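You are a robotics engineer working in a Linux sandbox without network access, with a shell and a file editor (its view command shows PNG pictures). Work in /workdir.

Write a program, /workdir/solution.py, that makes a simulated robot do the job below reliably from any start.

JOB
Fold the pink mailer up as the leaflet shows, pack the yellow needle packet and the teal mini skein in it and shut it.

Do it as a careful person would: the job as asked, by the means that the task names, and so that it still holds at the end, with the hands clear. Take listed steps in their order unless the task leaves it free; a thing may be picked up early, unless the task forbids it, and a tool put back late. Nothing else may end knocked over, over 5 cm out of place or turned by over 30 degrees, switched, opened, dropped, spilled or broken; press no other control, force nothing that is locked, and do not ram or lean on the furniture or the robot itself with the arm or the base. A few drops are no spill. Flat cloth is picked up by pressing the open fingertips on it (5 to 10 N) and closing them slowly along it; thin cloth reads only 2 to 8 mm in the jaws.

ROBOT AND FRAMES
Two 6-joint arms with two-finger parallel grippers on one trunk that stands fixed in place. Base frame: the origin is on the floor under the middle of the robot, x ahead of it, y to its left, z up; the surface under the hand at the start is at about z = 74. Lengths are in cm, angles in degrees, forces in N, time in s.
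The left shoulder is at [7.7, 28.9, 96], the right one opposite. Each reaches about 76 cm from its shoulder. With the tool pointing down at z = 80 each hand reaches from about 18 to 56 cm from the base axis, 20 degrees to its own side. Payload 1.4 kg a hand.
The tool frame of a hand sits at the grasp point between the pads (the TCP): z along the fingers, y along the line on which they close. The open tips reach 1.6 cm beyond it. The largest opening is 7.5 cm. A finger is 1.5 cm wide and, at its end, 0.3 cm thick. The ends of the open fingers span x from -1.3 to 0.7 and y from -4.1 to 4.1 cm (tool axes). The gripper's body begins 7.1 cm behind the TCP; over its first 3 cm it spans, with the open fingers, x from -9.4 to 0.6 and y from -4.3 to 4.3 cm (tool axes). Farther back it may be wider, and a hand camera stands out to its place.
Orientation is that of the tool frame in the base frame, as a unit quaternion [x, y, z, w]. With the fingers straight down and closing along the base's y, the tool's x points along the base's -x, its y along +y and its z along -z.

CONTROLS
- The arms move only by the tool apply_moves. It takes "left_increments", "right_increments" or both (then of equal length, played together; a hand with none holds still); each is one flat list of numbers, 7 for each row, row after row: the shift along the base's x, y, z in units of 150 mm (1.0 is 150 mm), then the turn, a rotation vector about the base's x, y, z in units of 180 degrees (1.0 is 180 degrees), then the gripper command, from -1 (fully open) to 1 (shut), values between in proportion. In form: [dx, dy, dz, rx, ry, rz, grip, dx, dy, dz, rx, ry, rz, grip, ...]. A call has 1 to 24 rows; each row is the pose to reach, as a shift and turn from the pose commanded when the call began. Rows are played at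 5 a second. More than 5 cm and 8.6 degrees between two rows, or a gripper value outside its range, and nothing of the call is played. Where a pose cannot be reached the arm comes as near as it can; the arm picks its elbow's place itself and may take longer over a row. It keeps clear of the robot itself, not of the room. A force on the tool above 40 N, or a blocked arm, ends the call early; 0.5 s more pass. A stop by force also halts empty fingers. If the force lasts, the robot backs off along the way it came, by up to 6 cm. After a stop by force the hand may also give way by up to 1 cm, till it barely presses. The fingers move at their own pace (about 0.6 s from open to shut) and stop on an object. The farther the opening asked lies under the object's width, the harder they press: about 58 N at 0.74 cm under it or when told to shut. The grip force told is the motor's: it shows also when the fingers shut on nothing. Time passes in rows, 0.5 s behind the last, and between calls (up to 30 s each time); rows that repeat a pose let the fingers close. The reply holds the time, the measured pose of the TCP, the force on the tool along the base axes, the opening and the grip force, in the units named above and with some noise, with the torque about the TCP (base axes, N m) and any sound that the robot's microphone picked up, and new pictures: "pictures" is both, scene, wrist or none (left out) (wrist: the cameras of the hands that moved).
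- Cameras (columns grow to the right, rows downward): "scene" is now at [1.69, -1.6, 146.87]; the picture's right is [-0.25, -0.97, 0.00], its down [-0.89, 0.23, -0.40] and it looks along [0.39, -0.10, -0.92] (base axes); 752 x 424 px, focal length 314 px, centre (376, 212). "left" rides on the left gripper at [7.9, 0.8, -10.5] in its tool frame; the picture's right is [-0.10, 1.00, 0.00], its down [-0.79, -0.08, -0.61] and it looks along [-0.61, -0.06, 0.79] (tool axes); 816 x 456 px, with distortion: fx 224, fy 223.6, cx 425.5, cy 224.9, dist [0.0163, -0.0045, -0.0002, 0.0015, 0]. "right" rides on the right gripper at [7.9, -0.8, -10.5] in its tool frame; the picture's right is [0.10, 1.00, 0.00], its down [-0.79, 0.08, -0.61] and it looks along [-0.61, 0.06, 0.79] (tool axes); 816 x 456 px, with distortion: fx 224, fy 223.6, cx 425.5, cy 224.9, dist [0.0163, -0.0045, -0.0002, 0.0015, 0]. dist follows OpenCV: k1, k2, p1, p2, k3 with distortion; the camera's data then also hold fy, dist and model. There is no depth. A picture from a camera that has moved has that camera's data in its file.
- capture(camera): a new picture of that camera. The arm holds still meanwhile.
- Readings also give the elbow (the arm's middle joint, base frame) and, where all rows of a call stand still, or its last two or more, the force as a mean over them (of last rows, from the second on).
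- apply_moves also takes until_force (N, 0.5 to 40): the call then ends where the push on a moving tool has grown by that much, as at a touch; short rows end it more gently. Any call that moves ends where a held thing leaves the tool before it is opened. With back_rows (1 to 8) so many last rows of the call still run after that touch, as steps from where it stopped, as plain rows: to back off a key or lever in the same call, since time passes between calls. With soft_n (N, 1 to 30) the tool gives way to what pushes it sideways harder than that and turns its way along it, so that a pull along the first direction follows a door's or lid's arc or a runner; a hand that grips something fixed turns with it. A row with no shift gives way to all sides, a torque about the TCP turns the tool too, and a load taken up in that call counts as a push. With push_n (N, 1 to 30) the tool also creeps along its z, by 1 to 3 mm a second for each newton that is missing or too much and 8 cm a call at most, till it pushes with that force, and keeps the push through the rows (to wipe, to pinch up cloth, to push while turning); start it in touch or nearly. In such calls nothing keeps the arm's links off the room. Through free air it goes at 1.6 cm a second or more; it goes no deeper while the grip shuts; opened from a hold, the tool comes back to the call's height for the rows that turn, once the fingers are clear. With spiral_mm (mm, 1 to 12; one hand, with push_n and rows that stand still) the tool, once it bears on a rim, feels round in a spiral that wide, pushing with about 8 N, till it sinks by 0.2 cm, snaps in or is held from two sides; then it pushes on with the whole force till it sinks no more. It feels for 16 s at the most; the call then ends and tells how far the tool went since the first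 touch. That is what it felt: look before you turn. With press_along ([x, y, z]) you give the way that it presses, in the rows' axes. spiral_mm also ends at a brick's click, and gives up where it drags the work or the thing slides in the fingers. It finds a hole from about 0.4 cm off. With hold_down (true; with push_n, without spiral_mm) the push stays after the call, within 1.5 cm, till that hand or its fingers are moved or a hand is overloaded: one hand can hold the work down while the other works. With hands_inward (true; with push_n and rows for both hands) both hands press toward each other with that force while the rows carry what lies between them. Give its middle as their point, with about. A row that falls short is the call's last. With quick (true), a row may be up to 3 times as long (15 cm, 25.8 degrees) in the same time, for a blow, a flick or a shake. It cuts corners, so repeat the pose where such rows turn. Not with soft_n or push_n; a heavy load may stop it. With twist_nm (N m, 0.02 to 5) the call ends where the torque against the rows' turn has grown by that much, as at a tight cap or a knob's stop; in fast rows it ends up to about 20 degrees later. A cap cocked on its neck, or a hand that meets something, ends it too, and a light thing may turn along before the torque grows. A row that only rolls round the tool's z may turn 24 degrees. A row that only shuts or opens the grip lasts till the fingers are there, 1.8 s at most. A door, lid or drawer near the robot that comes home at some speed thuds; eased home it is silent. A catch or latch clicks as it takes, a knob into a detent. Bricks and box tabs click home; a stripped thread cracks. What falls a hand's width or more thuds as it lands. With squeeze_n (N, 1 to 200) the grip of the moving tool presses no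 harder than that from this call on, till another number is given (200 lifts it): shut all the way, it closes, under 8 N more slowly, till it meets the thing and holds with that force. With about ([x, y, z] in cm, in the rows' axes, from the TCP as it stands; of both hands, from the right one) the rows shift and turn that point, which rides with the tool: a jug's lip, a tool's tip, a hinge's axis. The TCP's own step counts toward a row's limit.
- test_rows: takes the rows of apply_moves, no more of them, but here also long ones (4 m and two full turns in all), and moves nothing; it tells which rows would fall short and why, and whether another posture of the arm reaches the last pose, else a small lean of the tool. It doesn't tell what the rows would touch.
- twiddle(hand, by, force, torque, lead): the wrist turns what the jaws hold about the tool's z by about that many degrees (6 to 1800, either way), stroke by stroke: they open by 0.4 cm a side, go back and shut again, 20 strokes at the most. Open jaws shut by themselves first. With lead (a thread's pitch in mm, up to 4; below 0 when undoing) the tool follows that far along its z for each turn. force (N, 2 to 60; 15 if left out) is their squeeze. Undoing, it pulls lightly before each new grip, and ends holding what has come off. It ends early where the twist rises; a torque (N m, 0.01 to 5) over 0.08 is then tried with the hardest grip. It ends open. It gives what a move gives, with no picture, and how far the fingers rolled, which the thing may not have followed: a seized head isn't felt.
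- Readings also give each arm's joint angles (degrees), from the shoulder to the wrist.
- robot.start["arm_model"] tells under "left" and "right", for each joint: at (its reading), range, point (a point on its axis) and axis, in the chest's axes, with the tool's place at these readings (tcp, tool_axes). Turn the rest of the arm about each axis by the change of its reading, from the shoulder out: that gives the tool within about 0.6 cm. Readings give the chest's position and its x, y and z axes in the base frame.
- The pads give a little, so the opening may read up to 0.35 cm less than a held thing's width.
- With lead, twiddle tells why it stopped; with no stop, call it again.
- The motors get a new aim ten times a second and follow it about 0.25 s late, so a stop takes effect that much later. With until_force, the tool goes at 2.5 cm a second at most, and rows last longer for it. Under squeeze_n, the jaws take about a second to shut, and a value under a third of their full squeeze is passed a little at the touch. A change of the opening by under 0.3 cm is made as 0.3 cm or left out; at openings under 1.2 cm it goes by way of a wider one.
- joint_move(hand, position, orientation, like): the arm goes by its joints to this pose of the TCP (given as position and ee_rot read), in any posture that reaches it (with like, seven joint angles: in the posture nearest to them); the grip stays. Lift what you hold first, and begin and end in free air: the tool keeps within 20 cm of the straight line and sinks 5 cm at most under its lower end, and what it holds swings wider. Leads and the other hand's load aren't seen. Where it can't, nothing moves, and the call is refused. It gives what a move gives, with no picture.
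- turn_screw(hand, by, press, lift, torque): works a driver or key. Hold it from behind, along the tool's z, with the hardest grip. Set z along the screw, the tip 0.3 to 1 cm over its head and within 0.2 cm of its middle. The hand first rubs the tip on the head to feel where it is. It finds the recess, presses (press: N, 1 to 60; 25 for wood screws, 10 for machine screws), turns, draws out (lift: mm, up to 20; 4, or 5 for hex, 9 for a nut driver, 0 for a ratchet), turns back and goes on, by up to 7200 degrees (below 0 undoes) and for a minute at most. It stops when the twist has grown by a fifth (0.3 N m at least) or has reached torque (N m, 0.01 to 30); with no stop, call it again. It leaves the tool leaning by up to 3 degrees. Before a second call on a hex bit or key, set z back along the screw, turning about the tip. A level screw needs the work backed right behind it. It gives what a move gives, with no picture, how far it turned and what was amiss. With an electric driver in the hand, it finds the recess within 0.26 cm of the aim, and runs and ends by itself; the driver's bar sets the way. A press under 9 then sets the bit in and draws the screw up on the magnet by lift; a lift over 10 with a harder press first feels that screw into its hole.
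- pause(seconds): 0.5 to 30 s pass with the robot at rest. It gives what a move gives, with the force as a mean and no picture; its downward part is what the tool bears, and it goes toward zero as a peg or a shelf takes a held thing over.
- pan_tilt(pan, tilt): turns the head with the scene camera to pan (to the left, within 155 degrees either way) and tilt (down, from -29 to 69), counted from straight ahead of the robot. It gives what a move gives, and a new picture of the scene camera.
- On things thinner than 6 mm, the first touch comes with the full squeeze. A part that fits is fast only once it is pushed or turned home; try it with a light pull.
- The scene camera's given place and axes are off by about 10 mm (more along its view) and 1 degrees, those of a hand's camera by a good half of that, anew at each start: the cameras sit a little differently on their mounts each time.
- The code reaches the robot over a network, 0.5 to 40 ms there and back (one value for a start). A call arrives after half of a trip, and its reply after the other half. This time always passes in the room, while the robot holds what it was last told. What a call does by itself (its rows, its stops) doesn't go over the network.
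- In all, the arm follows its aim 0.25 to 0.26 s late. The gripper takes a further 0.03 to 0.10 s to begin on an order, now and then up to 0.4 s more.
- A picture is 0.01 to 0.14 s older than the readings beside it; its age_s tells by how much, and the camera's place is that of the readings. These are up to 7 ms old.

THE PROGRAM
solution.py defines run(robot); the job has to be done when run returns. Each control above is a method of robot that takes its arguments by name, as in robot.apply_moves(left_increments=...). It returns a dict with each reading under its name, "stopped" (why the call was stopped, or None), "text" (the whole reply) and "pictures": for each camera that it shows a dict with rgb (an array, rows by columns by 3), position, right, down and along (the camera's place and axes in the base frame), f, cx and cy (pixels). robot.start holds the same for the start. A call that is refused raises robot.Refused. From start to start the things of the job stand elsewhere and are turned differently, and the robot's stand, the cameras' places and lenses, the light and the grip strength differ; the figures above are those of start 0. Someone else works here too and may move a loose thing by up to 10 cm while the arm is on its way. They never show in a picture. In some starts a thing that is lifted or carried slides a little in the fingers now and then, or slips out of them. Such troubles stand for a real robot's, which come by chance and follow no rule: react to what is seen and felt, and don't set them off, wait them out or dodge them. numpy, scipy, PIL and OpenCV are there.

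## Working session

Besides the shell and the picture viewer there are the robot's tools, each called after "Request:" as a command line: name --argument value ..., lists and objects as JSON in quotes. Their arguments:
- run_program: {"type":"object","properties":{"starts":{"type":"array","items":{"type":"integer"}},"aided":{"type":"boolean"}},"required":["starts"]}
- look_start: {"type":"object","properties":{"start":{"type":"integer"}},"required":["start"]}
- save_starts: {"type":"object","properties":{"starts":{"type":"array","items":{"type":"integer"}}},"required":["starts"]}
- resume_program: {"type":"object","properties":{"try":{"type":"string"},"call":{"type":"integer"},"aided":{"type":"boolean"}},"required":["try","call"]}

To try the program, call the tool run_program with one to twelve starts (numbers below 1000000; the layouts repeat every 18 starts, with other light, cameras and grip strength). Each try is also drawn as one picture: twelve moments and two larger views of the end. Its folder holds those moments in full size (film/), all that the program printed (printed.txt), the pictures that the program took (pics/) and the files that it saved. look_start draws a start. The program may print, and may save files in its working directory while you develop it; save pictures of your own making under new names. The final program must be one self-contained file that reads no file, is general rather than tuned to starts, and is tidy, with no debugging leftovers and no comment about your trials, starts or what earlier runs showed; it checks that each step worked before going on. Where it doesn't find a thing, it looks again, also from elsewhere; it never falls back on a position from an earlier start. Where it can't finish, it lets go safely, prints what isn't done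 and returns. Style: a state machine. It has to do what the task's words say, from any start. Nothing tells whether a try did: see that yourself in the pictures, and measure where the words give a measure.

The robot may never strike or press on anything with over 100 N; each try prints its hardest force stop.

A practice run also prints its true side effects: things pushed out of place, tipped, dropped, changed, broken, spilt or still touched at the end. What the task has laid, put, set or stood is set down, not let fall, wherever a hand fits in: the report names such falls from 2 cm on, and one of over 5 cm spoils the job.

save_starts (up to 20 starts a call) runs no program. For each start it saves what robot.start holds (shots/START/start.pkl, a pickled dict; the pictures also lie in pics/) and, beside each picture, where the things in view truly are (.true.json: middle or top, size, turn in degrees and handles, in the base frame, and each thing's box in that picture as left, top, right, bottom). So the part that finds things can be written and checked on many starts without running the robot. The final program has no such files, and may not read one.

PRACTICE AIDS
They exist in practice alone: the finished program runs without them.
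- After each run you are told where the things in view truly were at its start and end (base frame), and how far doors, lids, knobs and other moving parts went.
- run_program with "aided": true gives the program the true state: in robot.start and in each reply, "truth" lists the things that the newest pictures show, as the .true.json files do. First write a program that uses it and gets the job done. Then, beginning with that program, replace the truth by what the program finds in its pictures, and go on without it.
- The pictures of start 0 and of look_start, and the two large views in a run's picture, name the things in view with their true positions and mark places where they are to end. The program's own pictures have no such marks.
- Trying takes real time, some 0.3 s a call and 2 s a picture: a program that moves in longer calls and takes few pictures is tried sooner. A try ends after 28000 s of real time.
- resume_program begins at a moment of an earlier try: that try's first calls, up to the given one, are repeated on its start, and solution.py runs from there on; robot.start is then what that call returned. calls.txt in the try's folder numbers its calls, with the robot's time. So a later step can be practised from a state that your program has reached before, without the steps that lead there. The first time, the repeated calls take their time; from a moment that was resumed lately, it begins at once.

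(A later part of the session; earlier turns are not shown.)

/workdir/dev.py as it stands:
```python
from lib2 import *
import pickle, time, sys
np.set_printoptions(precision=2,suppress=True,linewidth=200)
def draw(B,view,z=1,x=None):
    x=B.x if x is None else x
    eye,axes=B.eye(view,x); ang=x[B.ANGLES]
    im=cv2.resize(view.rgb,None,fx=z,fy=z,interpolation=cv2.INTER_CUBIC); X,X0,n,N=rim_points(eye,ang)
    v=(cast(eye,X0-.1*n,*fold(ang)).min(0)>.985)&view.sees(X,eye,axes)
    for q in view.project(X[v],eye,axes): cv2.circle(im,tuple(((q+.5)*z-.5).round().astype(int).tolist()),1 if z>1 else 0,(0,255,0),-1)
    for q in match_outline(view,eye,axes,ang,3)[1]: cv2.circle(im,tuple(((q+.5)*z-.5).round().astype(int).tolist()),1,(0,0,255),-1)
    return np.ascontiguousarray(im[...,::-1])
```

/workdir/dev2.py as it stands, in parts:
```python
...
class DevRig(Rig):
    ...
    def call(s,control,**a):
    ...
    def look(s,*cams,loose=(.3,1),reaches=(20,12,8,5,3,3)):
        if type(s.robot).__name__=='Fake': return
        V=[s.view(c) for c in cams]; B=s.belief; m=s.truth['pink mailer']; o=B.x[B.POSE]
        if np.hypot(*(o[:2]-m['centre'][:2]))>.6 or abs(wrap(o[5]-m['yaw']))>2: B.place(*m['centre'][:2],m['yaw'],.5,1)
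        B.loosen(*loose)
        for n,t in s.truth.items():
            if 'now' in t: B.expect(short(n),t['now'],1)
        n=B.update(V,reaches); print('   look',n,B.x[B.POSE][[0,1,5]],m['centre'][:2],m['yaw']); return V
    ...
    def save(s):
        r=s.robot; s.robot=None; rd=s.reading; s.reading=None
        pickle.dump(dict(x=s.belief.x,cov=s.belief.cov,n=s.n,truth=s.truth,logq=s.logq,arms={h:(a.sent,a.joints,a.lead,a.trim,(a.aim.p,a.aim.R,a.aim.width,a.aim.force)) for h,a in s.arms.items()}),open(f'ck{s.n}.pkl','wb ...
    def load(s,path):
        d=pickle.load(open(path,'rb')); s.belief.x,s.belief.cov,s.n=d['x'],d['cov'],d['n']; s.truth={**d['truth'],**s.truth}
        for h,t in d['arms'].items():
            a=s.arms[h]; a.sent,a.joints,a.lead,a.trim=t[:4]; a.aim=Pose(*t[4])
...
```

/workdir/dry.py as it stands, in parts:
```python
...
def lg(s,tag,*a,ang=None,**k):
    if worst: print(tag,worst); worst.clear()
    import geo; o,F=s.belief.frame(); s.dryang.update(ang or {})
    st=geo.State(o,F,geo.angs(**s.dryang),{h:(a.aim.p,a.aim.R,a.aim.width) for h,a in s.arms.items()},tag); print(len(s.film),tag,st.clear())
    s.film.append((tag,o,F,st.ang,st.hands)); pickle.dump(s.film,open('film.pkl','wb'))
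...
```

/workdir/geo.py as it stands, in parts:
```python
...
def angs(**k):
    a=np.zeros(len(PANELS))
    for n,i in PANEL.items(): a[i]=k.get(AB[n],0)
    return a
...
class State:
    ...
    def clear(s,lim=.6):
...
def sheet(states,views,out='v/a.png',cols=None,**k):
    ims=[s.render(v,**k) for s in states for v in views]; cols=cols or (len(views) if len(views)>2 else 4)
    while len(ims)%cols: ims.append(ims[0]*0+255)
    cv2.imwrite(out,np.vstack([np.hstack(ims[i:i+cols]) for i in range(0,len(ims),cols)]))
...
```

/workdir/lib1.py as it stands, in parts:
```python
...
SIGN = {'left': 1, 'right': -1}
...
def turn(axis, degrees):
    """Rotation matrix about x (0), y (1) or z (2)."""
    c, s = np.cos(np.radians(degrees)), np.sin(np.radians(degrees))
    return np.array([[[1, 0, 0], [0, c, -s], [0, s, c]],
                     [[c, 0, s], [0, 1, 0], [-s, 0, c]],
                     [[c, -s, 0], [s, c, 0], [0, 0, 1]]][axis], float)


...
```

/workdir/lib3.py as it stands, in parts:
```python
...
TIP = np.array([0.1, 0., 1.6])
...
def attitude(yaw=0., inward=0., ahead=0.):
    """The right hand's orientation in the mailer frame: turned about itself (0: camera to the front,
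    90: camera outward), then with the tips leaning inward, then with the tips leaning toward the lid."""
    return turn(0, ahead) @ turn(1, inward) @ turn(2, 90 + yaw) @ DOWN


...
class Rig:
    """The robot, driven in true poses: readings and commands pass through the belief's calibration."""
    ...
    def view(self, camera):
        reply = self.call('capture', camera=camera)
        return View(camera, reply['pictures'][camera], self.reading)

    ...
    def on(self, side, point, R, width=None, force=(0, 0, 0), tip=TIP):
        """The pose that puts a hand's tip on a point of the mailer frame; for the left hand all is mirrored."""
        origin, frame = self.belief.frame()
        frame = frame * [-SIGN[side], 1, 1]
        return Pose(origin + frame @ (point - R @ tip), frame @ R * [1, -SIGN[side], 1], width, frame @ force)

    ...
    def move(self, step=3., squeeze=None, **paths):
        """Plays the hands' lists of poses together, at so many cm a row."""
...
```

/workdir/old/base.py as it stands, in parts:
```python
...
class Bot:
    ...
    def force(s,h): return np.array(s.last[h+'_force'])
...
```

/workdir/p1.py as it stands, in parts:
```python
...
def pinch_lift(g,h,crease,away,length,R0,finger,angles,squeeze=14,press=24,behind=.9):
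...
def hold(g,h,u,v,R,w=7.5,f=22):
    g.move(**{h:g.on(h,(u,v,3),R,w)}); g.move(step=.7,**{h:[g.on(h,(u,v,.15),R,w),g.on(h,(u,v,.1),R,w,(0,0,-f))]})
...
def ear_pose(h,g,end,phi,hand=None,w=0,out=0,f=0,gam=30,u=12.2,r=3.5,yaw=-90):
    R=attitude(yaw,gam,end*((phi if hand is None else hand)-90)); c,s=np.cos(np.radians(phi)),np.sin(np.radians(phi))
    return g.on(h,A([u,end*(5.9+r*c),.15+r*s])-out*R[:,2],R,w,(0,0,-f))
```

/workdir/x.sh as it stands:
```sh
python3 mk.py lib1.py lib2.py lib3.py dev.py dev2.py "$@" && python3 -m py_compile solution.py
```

Request:
resume_program --try "022_start6" --call 72 --aided true

```text
start 6: the program ran to its end; ended at 140 s after 17 calls; force stops 0; side effects: none; picture: runs/023_start6/film.png
truly, at the start (base frame, cm): pink mailer middle [42.3, -0.2, 74.1], turned -72.0 degrees; yellow needle packet middle [32.3, -41.0, 74.8], turned -42.0 degrees; pink mailer inside top [42.7, -0.1, 74.3], turned -72.0 degrees; teal mini skein middle [47.6, 26.1, 75.7], turned -33.0 degrees; pink mailer left front ear middle [30.3, 8.1, 74.1], turned to -0.0 degrees (shut 90.0, open 0.0); pink mailer right front ear middle [37.4, -14.0, 74.1], turned to -0.0 degrees (shut 90.0, open 0.0); pink mailer left outer wall middle [38.5, 11.7, 74.1], turned to -0.0 degrees (shut 90.0, open 0.0); pink mailer left wall top middle [37.4, 15.0, 74.1], turned to 0.0 degrees (shut 90.0, open 0.0); pink mailer left inner wall middle [36.4, 18.3, 74.1], turned to 0.0 degrees (shut 90.0, open 0.0); pink mailer front wall middle [33.8, -3.0, 74.1], turned to 0.0 degrees (shut 90.0, open 0.0); pink mailer right outer wall middle [46.2, -12.1, 74.1], turned to -0.0 degrees (shut 90.0, open 0.0); pink mailer right wall top middle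 [47.3, -15.4, 74.1], turned to 0.0 degrees (shut 90.0, open 0.0); pink mailer right inner wall middle [48.3, -18.7, 74.1], turned to 0.0 degrees (shut 90.0, open 0.0); pink mailer left back ear middle [47.3, 13.6, 74.1], turned to 0.0 degrees (shut 90.0, open 0.0); pink mailer back wall middle [51.0, 2.6, 74.1], turned to -0.0 degrees (shut 90.0, open 0.0); pink mailer right back ear middle [54.4, -8.5, 74.1], turned to 0.0 degrees (shut 90.0, open 0.0)
truly, at the end (base frame, cm): pink mailer middle [40.1, 0.1, 74.1], turned -91.0 degrees; yellow needle packet middle [32.3, -41.0, 74.8], turned -42.0 degrees; pink mailer inside top [40.5, 0.1, 74.3], turned -91.0 degrees; teal mini skein middle [47.6, 26.1, 75.7], turned -33.0 degrees; pink mailer right lid wing middle [47.0, -10.5, 86.2], turned to 13.6 degrees (shut 90.0, open 0.0); pink mailer right back ear middle [46.3, -11.6, 77.1], turned to 0.6 degrees (shut 90.0, open 0.0); pink mailer right wall top middle [39.9, -15.9, 74.2], turned to 1.2 degrees (shut 90.0, open 0.0); pink mailer right inner wall middle [39.9, -19.3, 74.4], turned to 0.2 degrees (shut 90.0, open 0.0); pink mailer right outer wall middle [40.0, -12.4, 74.2], turned to 0.6 degrees (shut 90.0, open 0.0); pink mailer lid middle [47.6, 0.0, 86.1], turned to 0.8 degrees (shut 90.0, open 0.0); pink mailer left inner wall middle [40.3, 19.5, 74.2], turned to -0.0 degrees (shut 90.0, open 0.0); pink mailer left wall top middle [40.3, 16.1, 74.2], turned to 0.3 degrees (shut 90.0, open 0.0); pink mailer back wall middle [46.4, 0.0, 77.3], turned to 81.9 degrees (shut 90.0, open 0.0); pink mailer tuck flap middle [48.7, 0.0, 94.5], turned to 0.2 degrees (shut 90.0, open 0.0); pink mailer left front ear middle [31.3, 11.8, 74.2], turned to 0.0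 degrees (shut 90.0, open 0.0); pink mailer left lid wing middle [47.7, 10.5, 86.2], turned to 0.0 degrees (shut 90.0, open 0.0)
truly, parts that move: pink mailer left front ear turns from 90 (shut) to 0 (open) degrees: -0 at the start, -0 to 0.1 on the way, 0 at the end; pink mailer right front ear turns from 90 (shut) to 0 (open) degrees: -0 at the start, -0 to 7.6 on the way, 1.6 at the end; pink mailer left outer wall turns from 90 (shut) to 0 (open) degrees: -0 at the start, -0.4 to 0.1 on the way, -0.3 at the end; pink mailer left wall top turns from 90 (shut) to 0 (open) degrees: 0 at the start, 0 to 0.3 on the way, 0.3 at the end; pink mailer left inner wall turns from 90 (shut) to 0 (open) degrees: 0 at the start, 0 to 0 on the way, -0 at the end; pink mailer front wall turns from 90 (shut) to 0 (open) degrees: 0 at the start, 0 to 0.1 on the way, 0.1 at the end; pink mailer right outer wall turns from 90 (shut) to 0 (open) degrees: -0 at the start, -0 to 8.7 on the way, 0.6 at the end; pink mailer right wall top turns from 90 (shut) to 0 (open) degrees: 0 at the start, 0 to 2.6 on the way, 1.2 at the end
74 far L [-24.    0.   14.1] [-1 -1  0] R [16.2 11.   9. ] [ 0 -2  0] [33.4, -0.1, 74.1] -91.0 0 back=45 lid=1 RW=14
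   look 217 [ 33.26   0.01 -90.98] [33.4, -0.1] -91.0
77 around L [-23.9  -0.2  14.1] [ 0 -1  0] R [12.3  8.2  2.5] [1 0 0] [33.4, -0.1, 74.1] -91.0 0 back=45 lid=1 RW=14
78 shut L [-23.9  -0.3  14.1] [ 0 -2  0] R [12.1  7.6  3.2] [0 2 0] [34.8, 0.9, 74.4] -97.0 1 back=67 lid=1 RBE=-4 RFE=1 RW=14 RO=1
80 dragged L [-23.7  -7.   14.1] [ 0 -1  1] R [12.3  6.8  3.4] [-1 -2  1] [40.9, 0.8, 74.4] -96.0 1 back=71 lid=1 RBE=-5 RFE=1 RW=14
81 a90 0.22 [0.03, 0.21, 0.03] L [-23.7  -7.   14.1] [0 0 0] R [12.5  4.5  3.4] [0 0 2] [39.5, 0.4, 74.4] -97.0 1 back=85 lid=1 RBE=-5 RFE=1 RW=14 RO=1
82 a110 0.22 [-0.18, 0.22, -0.03] L [-23.7  -7.   14.1] [0 0 0] R [12.2  3.8  3.3] [ 0 -1  5] [39.7, 0.7, 75.0] -96.0 5 back=106 lid=1 RBE=-5 RFE=3 RW=14 RO=4 RT=1
83 a125 0.22 [-0.27, 0.14, -0.08] L [-23.7  -7.   14.1] [-1  0  1] R [11.9  3.2  3.1] [ 2 -3  8] [39.7, 1.0, 75.5] -94.0 7 back=123 lid=1 RBE=-7 RFE=4 RW=14 RO=5 RT=3
84 a135 0.22 [-0.25, 0.09, 0.0] L [-23.7  -7.   14.1] [ 1 -1  0] R [11.8  2.8  2.8] [ 1 -2  8] [39.8, 1.0, 75.8] -94.0 9 back=134 lid=1 RBE=-9 RFE=6 RW=14 RO=7 RT=2
85 a142 0.22 [-0.31, 0.46, 0.11] L [-23.7  -7.   14.1] [0 0 1] R [11.7  2.7  2.7] [ 3 -3 10] [40.1, 1.1, 76.1] -94.0 11 back=140 lid=1 RBE=-11 RFE=7 RW=14 RO=8 RT=2
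86 15s L [-23.7  -7.   14.1] [1 0 0] R [11.7  2.8  2.6] [ 0 -2  7] [40.1, 1.1, 76.1] -94.0 11 back=141 lid=1 RBE=-11 RFE=8 RW=14 RO=9 RT=2
87 back L [-23.7  -7.   14.1] [ 0 -1  0] R [12.3  7.1  3.5] [ 0 -1  1] [40.5, -0.1, 74.5] -89.0 2 back=84 lid=1 RBE=2 RFE=2 RW=14 RO=2 RT=1
89 free L [-23.7  -7.   14.1] [ 0 -1  0] R [16.2  7.4 10.4] [ 0 -1 -1] [40.1, 0.1, 74.1] -91.0 0 back=82 lid=1 RFE=2 RW=14 RT=1
saved 89
```

```bash
cd /workdir
cat >> p1.py <<'EOF'
def front_arc(g,h,a,R,u=4,r=4.9,off=.35,f=5):
    c,s=np.cos(np.radians(a)),np.sin(np.radians(a)); return g.on(h,(u,-5.9-r*c-off*s,.15+r*s-off*c),R,0,(0,f*s,f*c))
EOF
cat > e20.py <<'EOF'
def run(robot):
    g=DevRig(robot); g.load('/workdir/runs/023_start6/ck89.pkl'); h='right'
    g.move(right=[g.on(h,(20,0,14),attitude(0,20),7.5),g.on(h,(8,-8,10),attitude(60,20),7.5)],left=g.on('left',(18,-4,12),attitude(50,25),7.5)); g.call('pause',seconds=.5); g.look('right','left'); g.lg('look',ang=dict(back=82,RW=14))
    pinch_lift(g,h,(6,-5.9),(0,-1),6.26,attitude(90,25),-1,(5,10,15,20,25,30),squeeze=19,press=26,behind=.75)
    g.look('right'); g.save()
    R=attitude(60,10,35)
    g.move(right=g.on(h,(4,-13.5,4),R,0),left=g.on('left',(6,1.5,12),attitude(90,20,8),0)); g.lg('ready',ang=dict(front=10))
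    hold(g,'left',1,2,attitude(90,20,8),0,14)
    g.move(step=.7,right=g.on(h,(4,-13,.6),R,0)); g.lg('before')
    g.move(step=.5,right=g.on(h,(4,-11.3,.6),R,0,(0,1.5,0))); g.lg('under')
    for a in (20,40,70,100,125,138):
        g.move(step=.8,right=[front_arc(g,h,x,R,f=5 if a<130 else 8) for x in (a-10,a)]); g.lg(f'a{a}',ang=dict(front=a))
    g.call('pause',seconds=15);  g.lg('15s')
    g.move(step=1,right=[front_arc(g,h,x,R,f=0) for x in (120,100,80,60)]); g.lg('back',ang=dict(front=80))
    g.save()
EOF
sh x.sh p1.py e20.py; python3 dry.py | cut -c1-250
```

```text
0 look 
1 over 
2 pinched r.f+/front:-0.3 r.f+/table:-0.2 r.f-/front:-0.2 r.f-/table:-0.1
3 th5 w3.00 r.f+/front:-0.1 r.f-/front:-0.1 r.f-/table:0.1
4 th10 w3.00 r.f+/front:0.2 r.f-/front:-0.1
5 th15 w3.00 r.f-/front:-0.0
6 th20 w3.00 r.f-/front:0.1
7 th25 w3.00 r.f-/front:0.2
8 th30 w3.00 r.f-/front:0.3
9 open 
10 ready r.body/platform:0.9 r.cam/platform:-0.4 r.rod/platform:1.0
11 before l.f+/base:-0.3 l.f+/table:-0.1 l.f-/base:-0.3 l.f-/table:-0.1 r.f-/front:0.3 r.body/platform:1.2 r.motor/platform:2.2 r.cam/platform:-1.5 r.rod/platform:-0.2 r.swaym/platform:2.8
12 under l.f+/base:-0.3 l.f+/table:-0.1 l.f-/base:-0.3 l.f-/table:-0.1 r.f+/front:-0.4 r.f-/front:-0.3 r.body/platform:2.9 r.cam/platform:0.2 r.rod/platform:1.5 r.swaym/platform:2.8
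13 a20 l.f+/base:-0.3 l.f+/table:-0.1 l.f-/base:-0.3 l.f-/table:-0.1 r.f+/front:-0.4 r.f-/front:-0.3 r.cam/platform:0.9 r.rod/platform:2.1
14 a40 l.f+/base:-0.3 l.f+/table:-0.1 l.f-/base:-0.3 l.f-/table:-0.1 r.f+/front:-0.4 r.f-/front:-0.3 r.cam/platform:1.7 r.rod/platform:2.9 l.swaym/r.body:3.2
15 a70 l.f+/base:-0.3 l.f+/table:-0.1 l.f-/base:-0.3 l.f-/table:-0.1 r.f+/front:-0.2 r.f-/front:-0.4 l.motor/r.body:1.8
16 a100 l.f+/base:-0.3 l.f+/table:-0.1 l.f-/base:-0.3 l.f-/table:-0.1 r.f+/front:0.1 r.f-/front:-0.1 l.motor/r.body:0.6
17 a125 l.f+/base:-0.3 l.f+/table:-0.1 l.f-/base:-0.3 l.f-/table:-0.1 r.f+/front:0.1 r.f-/front:0.1 l.body/r.f-:-0.7
18 a138 l.f+/base:-0.3 l.f+/table:-0.1 l.f-/base:-0.3 l.f-/table:-0.1 r.f+/front:0.1 r.f-/front:0.1 l.motor/r.body:-1.0
19 15s l.f+/base:-0.3 l.f+/table:-0.1 l.f-/base:-0.3 l.f-/table:-0.1 r.f+/front:0.1 r.f-/front:0.1 l.motor/r.body:-1.0
20 back l.f+/base:-0.3 l.f+/table:-0.1 l.f-/base:-0.3 l.f-/table:-0.1 r.cam/platform:2.9 l.swaym/r.body:2.3
dry done {}
```

```bash
cd /workdir; cat >> geo.py <<'EOF'
from lib3 import attitude, fingertip
def mo(ang,x=40,tag='',yaw=-90,**hands):
    "like Rig.on: side=(point,R,w[,tip]), left mirrored"
    o,F=np.array([x,0,74.]),turn(2,yaw); H={}
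    for h,(pt,R,w,*t) in hands.items():
        M=F*[-SIGN[h],1,1]; H[h]=(o+M@(np.array(pt,float)-R@(t[0] if t else TIP)),M@R*[1,-SIGN[h],1],w)
    return State(o,F,angs(**ang),H,tag)
def quiet(c): return ' '.join(w for w in c.split(' ') if not (w[2:3]=='f' and w[3] in '+-' and any(k in w for k in ('/base','/table'))))
EOF
cat > t9.py <<'EOF'
from geo import *
def fa(a,u,r=4.9,off=.35):
    c,s=np.cos(np.radians(a)),np.sin(np.radians(a)); return (u,-5.9-r*c-off*s,.15+r*s-off*c)
for hu,hv,HR,pu,PR in ((1.5,2,(90,25,0),6,(90,20,38)),(1,2.3,(90,20,-3),5,(90,25,40)),(0,2.3,(60,25,0),5,(100,20,40)),(0,2.3,(100,15,0),4,(100,30,40))):
    print(hu,hv,HR,pu,PR)
    for a in (5,100,138):
        s=mo(dict(front=a,back=82,RW=14),41,left=((hu,hv,.29),attitude(*HR),0),right=(fa(a,pu) if a>10 else (pu,-13,.6),attitude(*PR),0)); print('  ',a,quiet(s.clear()))
EOF
python3 t9.py
```

```text
1.5 2 (90, 25, 0) 6 (90, 20, 38)
   5 l.body/lid:0.4 r.f+/front:0.6 r.f-/front:0.3 r.body/platform:0.2 r.motor/platform:0.7 r.rod/platform:2.9 r.swaym/platform:0.5
   100 l.body/lid:0.4 r.f+/front:0.1 r.f-/front:-0.1
   138 l.body/lid:0.4 r.f+/front:0.0 r.f-/front:-0.0 l.body/r.body:1.9
1 2.3 (90, 20, -3) 5 (90, 25, 40)
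   5 l.body/lid:-0.2 l.swaym/lid:0.1 l.swaym/flap:0.1 r.f+/front:0.6 r.f-/front:0.3 r.body/platform:-0.3 r.motor/platform:0.3 r.rod/platform:2.7 r.link/platform:2.6 r.swaym/platform:-0.2
   100 l.body/lid:-0.2 l.swaym/lid:0.1 l.swaym/flap:0.1 r.f+/front:0.1 r.f-/front:-0.0
   138 l.body/lid:-0.2 l.swaym/lid:0.1 l.swaym/flap:0.1 r.f+/front:0.0 r.f-/front:0.0 l.body/r.body:2.5
0 2.3 (60, 25, 0) 5 (100, 20, 40)
   5 l.f+/back:0.0 l.f+/lid:-1.0 l.f-/lid:0.1 l.body/back:0.3 l.body/lid:-1.7 l.motor/lid:-0.0 l.swaym/lid:-0.8 l.swaym/flap:-0.9 r.f+/front:0.4 r.f+/platform:2.4 r.f-/front:0.2 r.body/platform:-1.1 r.motor/platform:-0.3 r.rod/platform:2.3 r.link/platform:2.4 r.swaym/platform:-0.4
   100 l.f+/back:0.0 l.f+/lid:-1.0 l.f-/lid:0.1 l.body/back:0.3 l.body/lid:-1.7 l.motor/lid:-0.0 l.swaym/lid:-0.8 l.swaym/flap:-0.9 r.f+/front:0.0 r.f-/front:-0.1
   138 l.f+/back:0.0 l.f+/lid:-1.0 l.f-/lid:0.1 l.body/back:0.3 l.body/lid:-1.7 l.motor/lid:-0.0 l.swaym/lid:-0.8 l.swaym/flap:-0.9 r.f+/front:-0.0 r.f-/front:0.0
0 2.3 (100, 15, 0) 4 (100, 30, 40)
   5 l.body/lid:0.2 r.f+/front:0.4 r.f+/platform:1.9 r.f-/front:0.2 r.body/platform:-1.5 r.motor/platform:-0.3 r.rod/platform:2.7 r.link/platform:1.6 r.swaym/platform:-1.0
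   100 l.body/lid:0.2 r.f+/front:-0.0 r.f-/front:-0.1 l.body/r.body:2.7
   138 l.body/lid:0.2 r.f+/front:-0.0 r.f-/front:-0.0 l.body/r.body:0.7
```

```bash
cd /workdir; cat >> p1.py <<'EOF'
def overfold_back(g):
    h='right'; R=attitude(75,15,22)
    g.move(left=[g.on('left',(0,-1,.3),R,0),g.on('left',(2,-2,8),R,0),g.on('left',(24,0,14),attitude(20,20),7.5)],right=g.on(h,(24,12,12),attitude(0,45,10),5))
    g.move(right=ear_pose(h,g,1,45,68,5,8)); g.look('right','left')
    g.move(step=1,right=ear_pose(h,g,1,45,68,5))
    g.move(right=ear_pose(h,g,1,55,68,0)); g.move(right=ear_pose(h,g,1,72)); g.belief.x[36]=43.5; g.move(step=1,right=ear_pose(h,g,1,85)); g.lg('dragged',ang=dict(back=85,RW=14))
    g.move(step=1,right=[ear_pose(h,g,1,a,f=2) for a in (100,120,135,143)]); g.lg('over',ang=dict(back=142))
    g.call('pause',seconds=15)
    g.move(step=1,right=[ear_pose(h,g,1,a) for a in (120,100,82)]); g.lg('back',ang=dict(back=82))
    g.move(right=[ear_pose(h,g,1,82,w=4),ear_pose(h,g,1,82,w=4,out=8)])
def front_wall(g):
    h='right'
    g.move(right=[g.on(h,(20,0,14),attitude(0,20),7.5),g.on(h,(8,-8,10),attitude(60,20),7.5)],left=g.on('left',(18,-4,12),attitude(50,25),7.5)); g.call('pause',seconds=.5); g.view('scene'); g.look('right','left'); g.lg('look',ang=dict(back=82,RW=14))
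    g.save()
    pinch_lift(g,h,(6,-5.9),(0,-1),6.26,attitude(90,25),-1,(5,10,15,20,25,30),squeeze=19,press=26,behind=.75)
    g.look('right'); g.save()
    R=attitude(90,15,38); U=6.5; RH=attitude(90,22,3)
    g.move(right=g.on(h,(U,-13.5,4),R,0),left=g.on('left',(6,1.4,12),RH,0)); g.lg('ready',ang=dict(front=10))
    hold(g,'left',1.5,1.4,RH,0,16)
    g.move(step=.7,right=g.on(h,(U,-13,.7),R,0)); g.lg('before')
    g.move(step=.5,right=g.on(h,(U,-11.9,.7),R,0,(0,5,0))); g.lg('under')
    for a in (20,40,70,100,125,138):
        g.move(step=.8,right=[front_arc(g,h,x,R,U,r=np.interp(x,(0,60),(6,4.9)),f=5 if a<130 else 8) for x in (a-10,a)]); g.lg(f'a{a}',ang=dict(front=a))
    g.call('pause',seconds=15);  g.lg('15s')
    g.move(step=1,right=[front_arc(g,h,x,R,U,f=0) for x in (120,100,80,60)]); g.lg('back',ang=dict(front=80))
    g.save()
EOF
sed -i 's/R,0,(0,f\*s,f\*c))$/R,0,(0,f*max(s,.8*(a<90)),f*c))/' p1.py
cat > e20.py <<'EOF'
def run(robot):
    g=DevRig(robot); g.load('/workdir/runs/022_start6/ck72.pkl')
    overfold_back(g); front_wall(g)
EOF
sh x.sh p1.py e20.py; python3 dry.py | sed -E 's/ [lr]\.f[+-]\/(table|base):-?[0-9.]+//g' | cut -c1-250
```

```text
0 dragged r.f+/RBE:-0.1 r.f-/RBE:-0.1
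1 over r.f+/RBE:-0.2 r.f-/RBE:-0.1 r.body/RI:0.3 r.body/table:0.1
2 back r.f+/RBE:-0.1 r.f-/RBE:-0.1
3 look 
4 over 
5 pinched r.f+/front:-0.3 r.f-/front:-0.2
6 th5 w3.00 r.f+/front:-0.1 r.f-/front:-0.1
7 th10 w3.00 r.f+/front:0.2 r.f-/front:-0.1
8 th15 w3.00 r.f-/front:-0.0
9 th20 w3.00 r.f-/front:0.1
10 th25 w3.00 r.f-/front:0.2
11 th30 w3.00 r.f-/front:0.3
12 open 
13 ready r.body/platform:2.5
14 before r.f-/front:0.6 r.body/platform:3.0 r.motor/platform:2.1 r.swaym/platform:1.0
15 under r.f+/front:0.1 r.f-/front:-0.3 r.motor/platform:2.8 r.swaym/platform:1.4
16 a20 r.f+/front:-0.2 r.f-/front:-0.3 r.swaym/platform:2.3
17 a40 r.f+/front:-0.0 r.f-/front:-0.4
18 a70 r.f+/front:0.1 r.f-/front:-0.1
19 a100 r.f+/front:0.1 r.f-/front:-0.0 l.body/r.body:3.2
20 a125 r.f+/front:0.0 r.f-/front:-0.0 l.body/r.body:1.5
21 a138 r.f+/front:0.0 r.f-/front:0.0 l.body/r.body:0.8
22 15s r.f+/front:0.0 r.f-/front:0.0 l.body/r.body:0.8
23 back
dry done {}
```

```bash
cd /workdir; python3 - <<'EOF'
s=open('p1.py').read()
s=s.replace("return g.on(h,(u,-5.9-r*c-off*s,.15+r*s-off*c),R,0,","return g.on(h,(u,-5.9-r*c-off*s,.15+r*s-off*c),attitude(90,np.interp(a,(50,120),(12,30)),np.interp(a,(10,50),(35,40))),0,")
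s=s.replace("R=attitude(90,15,38); U=6.5; RH=attitude(90,22,3)","R=attitude(90,12,35); U=6.5; RH=attitude(90,26,3)")
open('p1.py','w').write(s)
EOF
sh x.sh p1.py e20.py; python3 dry.py | sed -E 's/ [lr]\.f[+-]\/(table|base):-?[0-9.]+//g' | cut -c1-250 | tail -11
```

```text
14 before r.f-/front:0.6 r.motor/platform:2.8 r.swaym/platform:1.7
15 under r.f+/front:0.0 r.f-/front:-0.3 r.swaym/platform:2.1
16 a20 r.f+/front:-0.2 r.f-/front:-0.3 r.swaym/platform:2.7
17 a40 r.f+/front:0.0 r.f-/front:-0.3
18 a70 r.f+/front:0.1 r.f-/front:-0.1
19 a100 r.f+/front:0.1 r.f-/front:-0.0
20 a125 r.f+/front:0.0 r.f-/front:-0.1 l.body/r.f-:3.0
21 a138 r.f+/front:0.0 r.f-/front:0.0 l.body/r.f-:2.6
22 15s r.f+/front:0.0 r.f-/front:0.0 l.body/r.f-:2.6
23 back
dry done {}
```

Request:
resume_program --try "022_start6" --call 72 --aided true

```text
start 6: the program ran to its end; ended at 196 s after 42 calls; force stops 0; side effects: kit box is still touched; picture: runs/024_start6/film.png
truly, at the start (base frame, cm): pink mailer middle [42.3, -0.2, 74.1], turned -72.0 degrees; yellow needle packet middle [32.3, -41.0, 74.8], turned -42.0 degrees; pink mailer inside top [42.7, -0.1, 74.3], turned -72.0 degrees; teal mini skein middle [47.6, 26.1, 75.7], turned -33.0 degrees; pink mailer left front ear middle [30.3, 8.1, 74.1], turned to -0.0 degrees (shut 90.0, open 0.0); pink mailer right front ear middle [37.4, -14.0, 74.1], turned to -0.0 degrees (shut 90.0, open 0.0); pink mailer left outer wall middle [38.5, 11.7, 74.1], turned to -0.0 degrees (shut 90.0, open 0.0); pink mailer left wall top middle [37.4, 15.0, 74.1], turned to 0.0 degrees (shut 90.0, open 0.0); pink mailer left inner wall middle [36.4, 18.3, 74.1], turned to 0.0 degrees (shut 90.0, open 0.0); pink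 mailer front wall middle [33.8, -3.0, 74.1], turned to 0.0 degrees (shut 90.0, open 0.0); pink mailer right outer wall middle [46.2, -12.1, 74.1], turned to -0.0 degrees (shut 90.0, open 0.0); pink mailer right wall top middle [47.3, -15.4, 74.1], turned to 0.0 degrees (shut 90.0, open 0.0); pink mailer right inner wall middle [48.3, -18.7, 74.1], turned to 0.0 degrees (shut 90.0, open 0.0); pink mailer left back ear middle [47.3, 13.6, 74.1], turned to 0.0 degrees (shut 90.0, open 0.0); pink mailer back wall middle [51.0, 2.6, 74.1], turned to -0.0 degrees (shut 90.0, open 0.0); pink mailer right back ear middle [54.4, -8.5, 74.1], turned to 0.0 degrees (shut 90.0, open 0.0)
truly, at the end (base frame, cm): pink mailer middle [45.6, -0.4, 74.1], turned -80.0 degrees; yellow needle packet middle [32.3, -41.0, 74.8], turned -42.0 degrees; pink mailer inside top [46.0, -0.3, 74.3], turned -80.0 degrees; teal mini skein middle [47.6, 26.1, 75.7], turned -33.0 degrees; pink mailer back wall middle [52.1, 0.7, 77.2], turned to 77.9 degrees (shut 90.0, open 0.0); pink mailer front wall middle [37.4, -1.8, 76.1], turned to 38.3 degrees (shut 90.0, open 0.0); pink mailer right front ear middle [39.4, -13.2, 76.1], turned to 1.1 degrees (shut 90.0, open 0.0); pink mailer left outer wall middle [43.6, 12.0, 74.2], turned to 0.0 degrees (shut 90.0, open 0.0); pink mailer left back ear middle [50.2, 12.2, 77.1], turned to -1.1 degrees (shut 90.0, open 0.0); pink mailer lid middle [53.9, 1.0, 85.9], turned to 0.6 degrees (shut 90.0, open 0.0); pink mailer left front ear middle [35.6, 9.7, 76.0], turned to 0.0 degrees (shut 90.0, open 0.0); pink mailer left wall top middle [43.0, 15.4, 74.2], turned to 0.3 degrees (shut 90.0, open 0.0); pink mailer left lid wing middle [52.1, 11.4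, 86.0], turned to 0.0 degrees (shut 90.0, open 0.0); pink mailer right outer wall middle [47.7, -12.7, 74.2], turned to 0.0 degrees (shut 90.0, open 0.0); pink mailer right back ear middle [54.0, -10.7, 77.1], turned to 0.5 degrees (shut 90.0, open 0.0); pink mailer left inner wall middle [42.4, 18.8, 74.2], turned to 0.1 degrees (shut 90.0, open 0.0)
truly, parts that move: pink mailer left front ear turns from 90 (shut) to 0 (open) degrees: -0 at the start, -0 to 0.1 on the way, 0 at the end; pink mailer right front ear turns from 90 (shut) to 0 (open) degrees: -0 at the start, -0 to 7.7 on the way, 1.1 at the end; pink mailer left outer wall turns from 90 (shut) to 0 (open) degrees: -0 at the start, -0.2 to 0.2 on the way, 0 at the end; pink mailer left wall top turns from 90 (shut) to 0 (open) degrees: 0 at the start, 0 to 0.3 on the way, 0.3 at the end; pink mailer left inner wall turns from 90 (shut) to 0 (open) degrees: 0 at the start, 0 to 0.1 on the way, 0.1 at the end; pink mailer front wall turns from 90 (shut) to 0 (open) degrees: 0 at the start, 0 to 68 on the way, 38.3 at the end; pink mailer right outer wall turns from 90 (shut) to 0 (open) degrees: -0 at the start, -0 to 8.8 on the way, 0 at the end; pink mailer right wall top turns from 90 (shut) to 0 (open) degrees: 0 at the start, 0 to 2.9 on the way, 0.6 at the end
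d=1 RFE=1 RW=14 RT=1
94 th10 w6.54 L [-18.   -3.8  11.9] [ 0 -1  1] R [ 6.6 -9.2  0.3] [ 1 -3 26] [43.5, 0.1, 74.1] -90.0 0 back=82 front=11 LBE=-1 lid=1 RFE=1 RW=14 RT=1
95 th15 w6.45 L [-18.   -3.8  11.9] [-1 -1  1] R [ 6.5 -9.   0.7] [ 0 -4 27] [43.5, 0.1, 74.1] -90.0 0 back=82 front=15 LBE=-1 lid=1 RFE=1 RW=14 RT=1
96 th20 w6.20 L [-18.   -3.8  11.9] [ 1 -1  0] R [ 6.5 -8.9  1. ] [ 0 -3 28] [43.5, 0.1, 74.1] -90.0 0 back=82 front=20 LBE=-1 lid=1 RFE=1 RW=14 RT=1
97 th25 w5.92 L [-18.   -3.8  11.9] [-1 -1  1] R [ 6.5 -8.9  1.2] [ 0 -3 25] [43.6, 0.1, 74.1] -90.0 0 back=82 front=24 LBE=-1 lid=1 RFE=1 RW=14 RT=1
98 th30 w5.92 L [-18.   -3.8  11.9] [ 0 -1  0] R [ 6.5 -8.7  1.4] [ 0 -4 25] [43.6, 0.1, 74.1] -90.0 0 back=80 front=29 LBE=-1 lid=1 RFE=1 RW=14 RT=1
100 open L [-18.   -3.7  11.9] [0 0 1] R [ 5.7 -8.2  5.7] [ 0  0 -2] [43.8, 0.2, 74.1] -90.0 0 back=79 front=9 LBE=-1 lid=1 RFE=1 RW=14 RT=1
   look 85 [ 43.55   0.04 -90.22] [43.8, 0.2] -90.0
saved 101
102 ready L [-5.8  1.4 12.1] [-1 -1  0] R [  6.8 -14.2   3.5] [0 0 1] [43.8, 0.2, 74.1] -90.0 0 back=79 front=9 LBE=-1 lid=1 RFE=1 RW=14 RT=1
105 before L [-1.8  0.9  0. ] [-3 -3 26] R [  6.8 -13.2   0.6] [ 1 -1  1] [43.8, 0.2, 74.1] -90.0 0 back=79 front=9 LBE=-1 lid=1 RFE=1 RW=14 RT=1
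106 under L [-1.8  1.   0. ] [-2 -2 25] R [  6.3 -11.7   0.8] [ 1 -6  2] [43.9, 0.1, 74.1] -90.0 0 back=79 front=7 LBE=-1 lid=1 RFE=1 RW=14 RT=1
107 a20 L [-1.7  1.1  0. ] [-2 -1 25] R [  6.4 -11.3   1.8] [-1 -6 -1] [44.0, 0.1, 74.1] -89.0 0 back=79 front=16 LBE=-1 lid=1 RFE=1 RW=14 RT=1
108 a40 L [-1.6  1.3  0.1] [-4 -1 23] R [  6.7 -10.2   3.2] [ 0 -5 -3] [44.3, 0.0, 74.1] -88.0 0 back=79 front=30 LBE=-1 lid=1 RFE=1 RW=14 RT=1
109 a70 L [-1.4  1.7  0. ] [-1 -1 21] R [ 7.5 -8.1  4.3] [ 1 -8  1] [45.0, -0.3, 74.1] -84.0 0 back=79 front=44 LBE=-1 RFE=1 RW=14 RT=1
110 a100 L [-1.4  1.9  0. ] [-1  1 22] R [ 7.4 -5.7  4.5] [ 1 -5  2] [45.3, -0.3, 74.1] -82.0 0 back=78 front=61 LBE=-1 RFE=1 RW=14
111 a125 L [-1.4  2.   0. ] [-1  1 21] R [ 7.5 -4.4  3. ] [ 2 -7  1] [45.4, -0.4, 74.1] -82.0 0 back=78 front=66 LBE=-1 RFE=1 RW=14
112 a138 L [-1.4  2.1  0.1] [-1  0 20] R [ 7.6 -3.7  2.1] [ 1 -6  2] [45.6, -0.4, 74.1] -81.0 0 back=78 front=68 LBE=-1 RFE=1 RW=14
113 15s L [-1.4  2.1  0.1] [-1  1 20] R [ 7.5 -3.6  2. ] [ 1 -4  2] [45.6, -0.4, 74.1] -80.0 0 back=78 front=68 LBE=-1 RFE=1 RW=14
114 back L [-1.4  2.1  0.1] [ 0  0 21] R [ 6.  -8.8  4.1] [ 1 -1  1] [45.6, -0.4, 74.1] -80.0 0 back=78 front=38 LBE=-1 RFE=1 RW=14
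saved 114
```

```bash
cd /workdir; cat > t9.py <<'EOF'
from geo import *
def fa(a,u,r=5.1,off=.35):
    c,s=np.cos(np.radians(a)),np.sin(np.radians(a)); return (u,-5.9-r*c-off*s,.15+r*s-off*c)
for hu,hv,HR,pu,PR in ((-1,1.6,(90,26,2),3.5,(90,30,45)),(-4,1.6,(90,35,2),6,(90,38,45)),(-4,1.6,(95,35,0),6,(110,35,48)),(-4,1.6,(90,10,0),6,(90,30,50)),(-6,1.6,(100,35,0),7.5,(100,35,50))):
    print(hu,hv,HR,pu,PR)
    for a in (100,138):
        s=mo(dict(front=a,back=82,RW=14),43.5,left=((hu,hv,.29),attitude(*HR),0),right=(fa(a,pu),attitude(*PR),0)); print('  ',a,quiet(s.clear()))
s=mo(dict(front=138,back=82,RW=14),43.5,left=((-4,1.6,.29),attitude(90,35,2),0),right=(fa(138,6),attitude(90,38,45),0))
sheet([s],['right','top','front'],span=40,c=(3,0,7),W=500,H=400)
EOF
python3 t9.py
```

```text
-1 1.6 (90, 26, 2) 3.5 (90, 30, 45)
   100 r.f+/front:0.1 r.f-/front:-0.1 l.body/r.body:3.3
   138 r.f+/front:0.0 r.f-/front:0.0 l.body/r.body:1.2
-4 1.6 (90, 35, 2) 6 (90, 38, 45)
   100 r.f+/front:-0.0 r.f-/front:-0.1
   138 r.f+/front:-0.0 r.f-/front:-0.0 l.body/r.body:1.9
-4 1.6 (95, 35, 0) 6 (110, 35, 48)
   100 l.body/back:0.6 r.f+/front:-0.0 r.f-/front:-0.1 l.f-/r.f+:3.3
   138 l.body/back:0.6 r.f+/front:-0.0 r.f-/front:0.0 l.f-/r.f+:1.9
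-4 1.6 (90, 10, 0) 6 (90, 30, 50)
   100 l.body/RW:0.2 r.f+/front:-0.0 r.f-/front:-0.1
   138 l.body/RW:0.2 r.f+/front:-0.1 r.f-/front:-0.0 l.body/r.body:1.3
-6 1.6 (100, 35, 0) 7.5 (100, 35, 50)
   100 r.f+/front:-0.0 r.f-/front:-0.1 l.f-/r.f+:3.1
   138 r.f+/front:-0.1 r.f+/RFE:0.5 r.f-/front:-0.0 l.f-/r.f+:1.7
```

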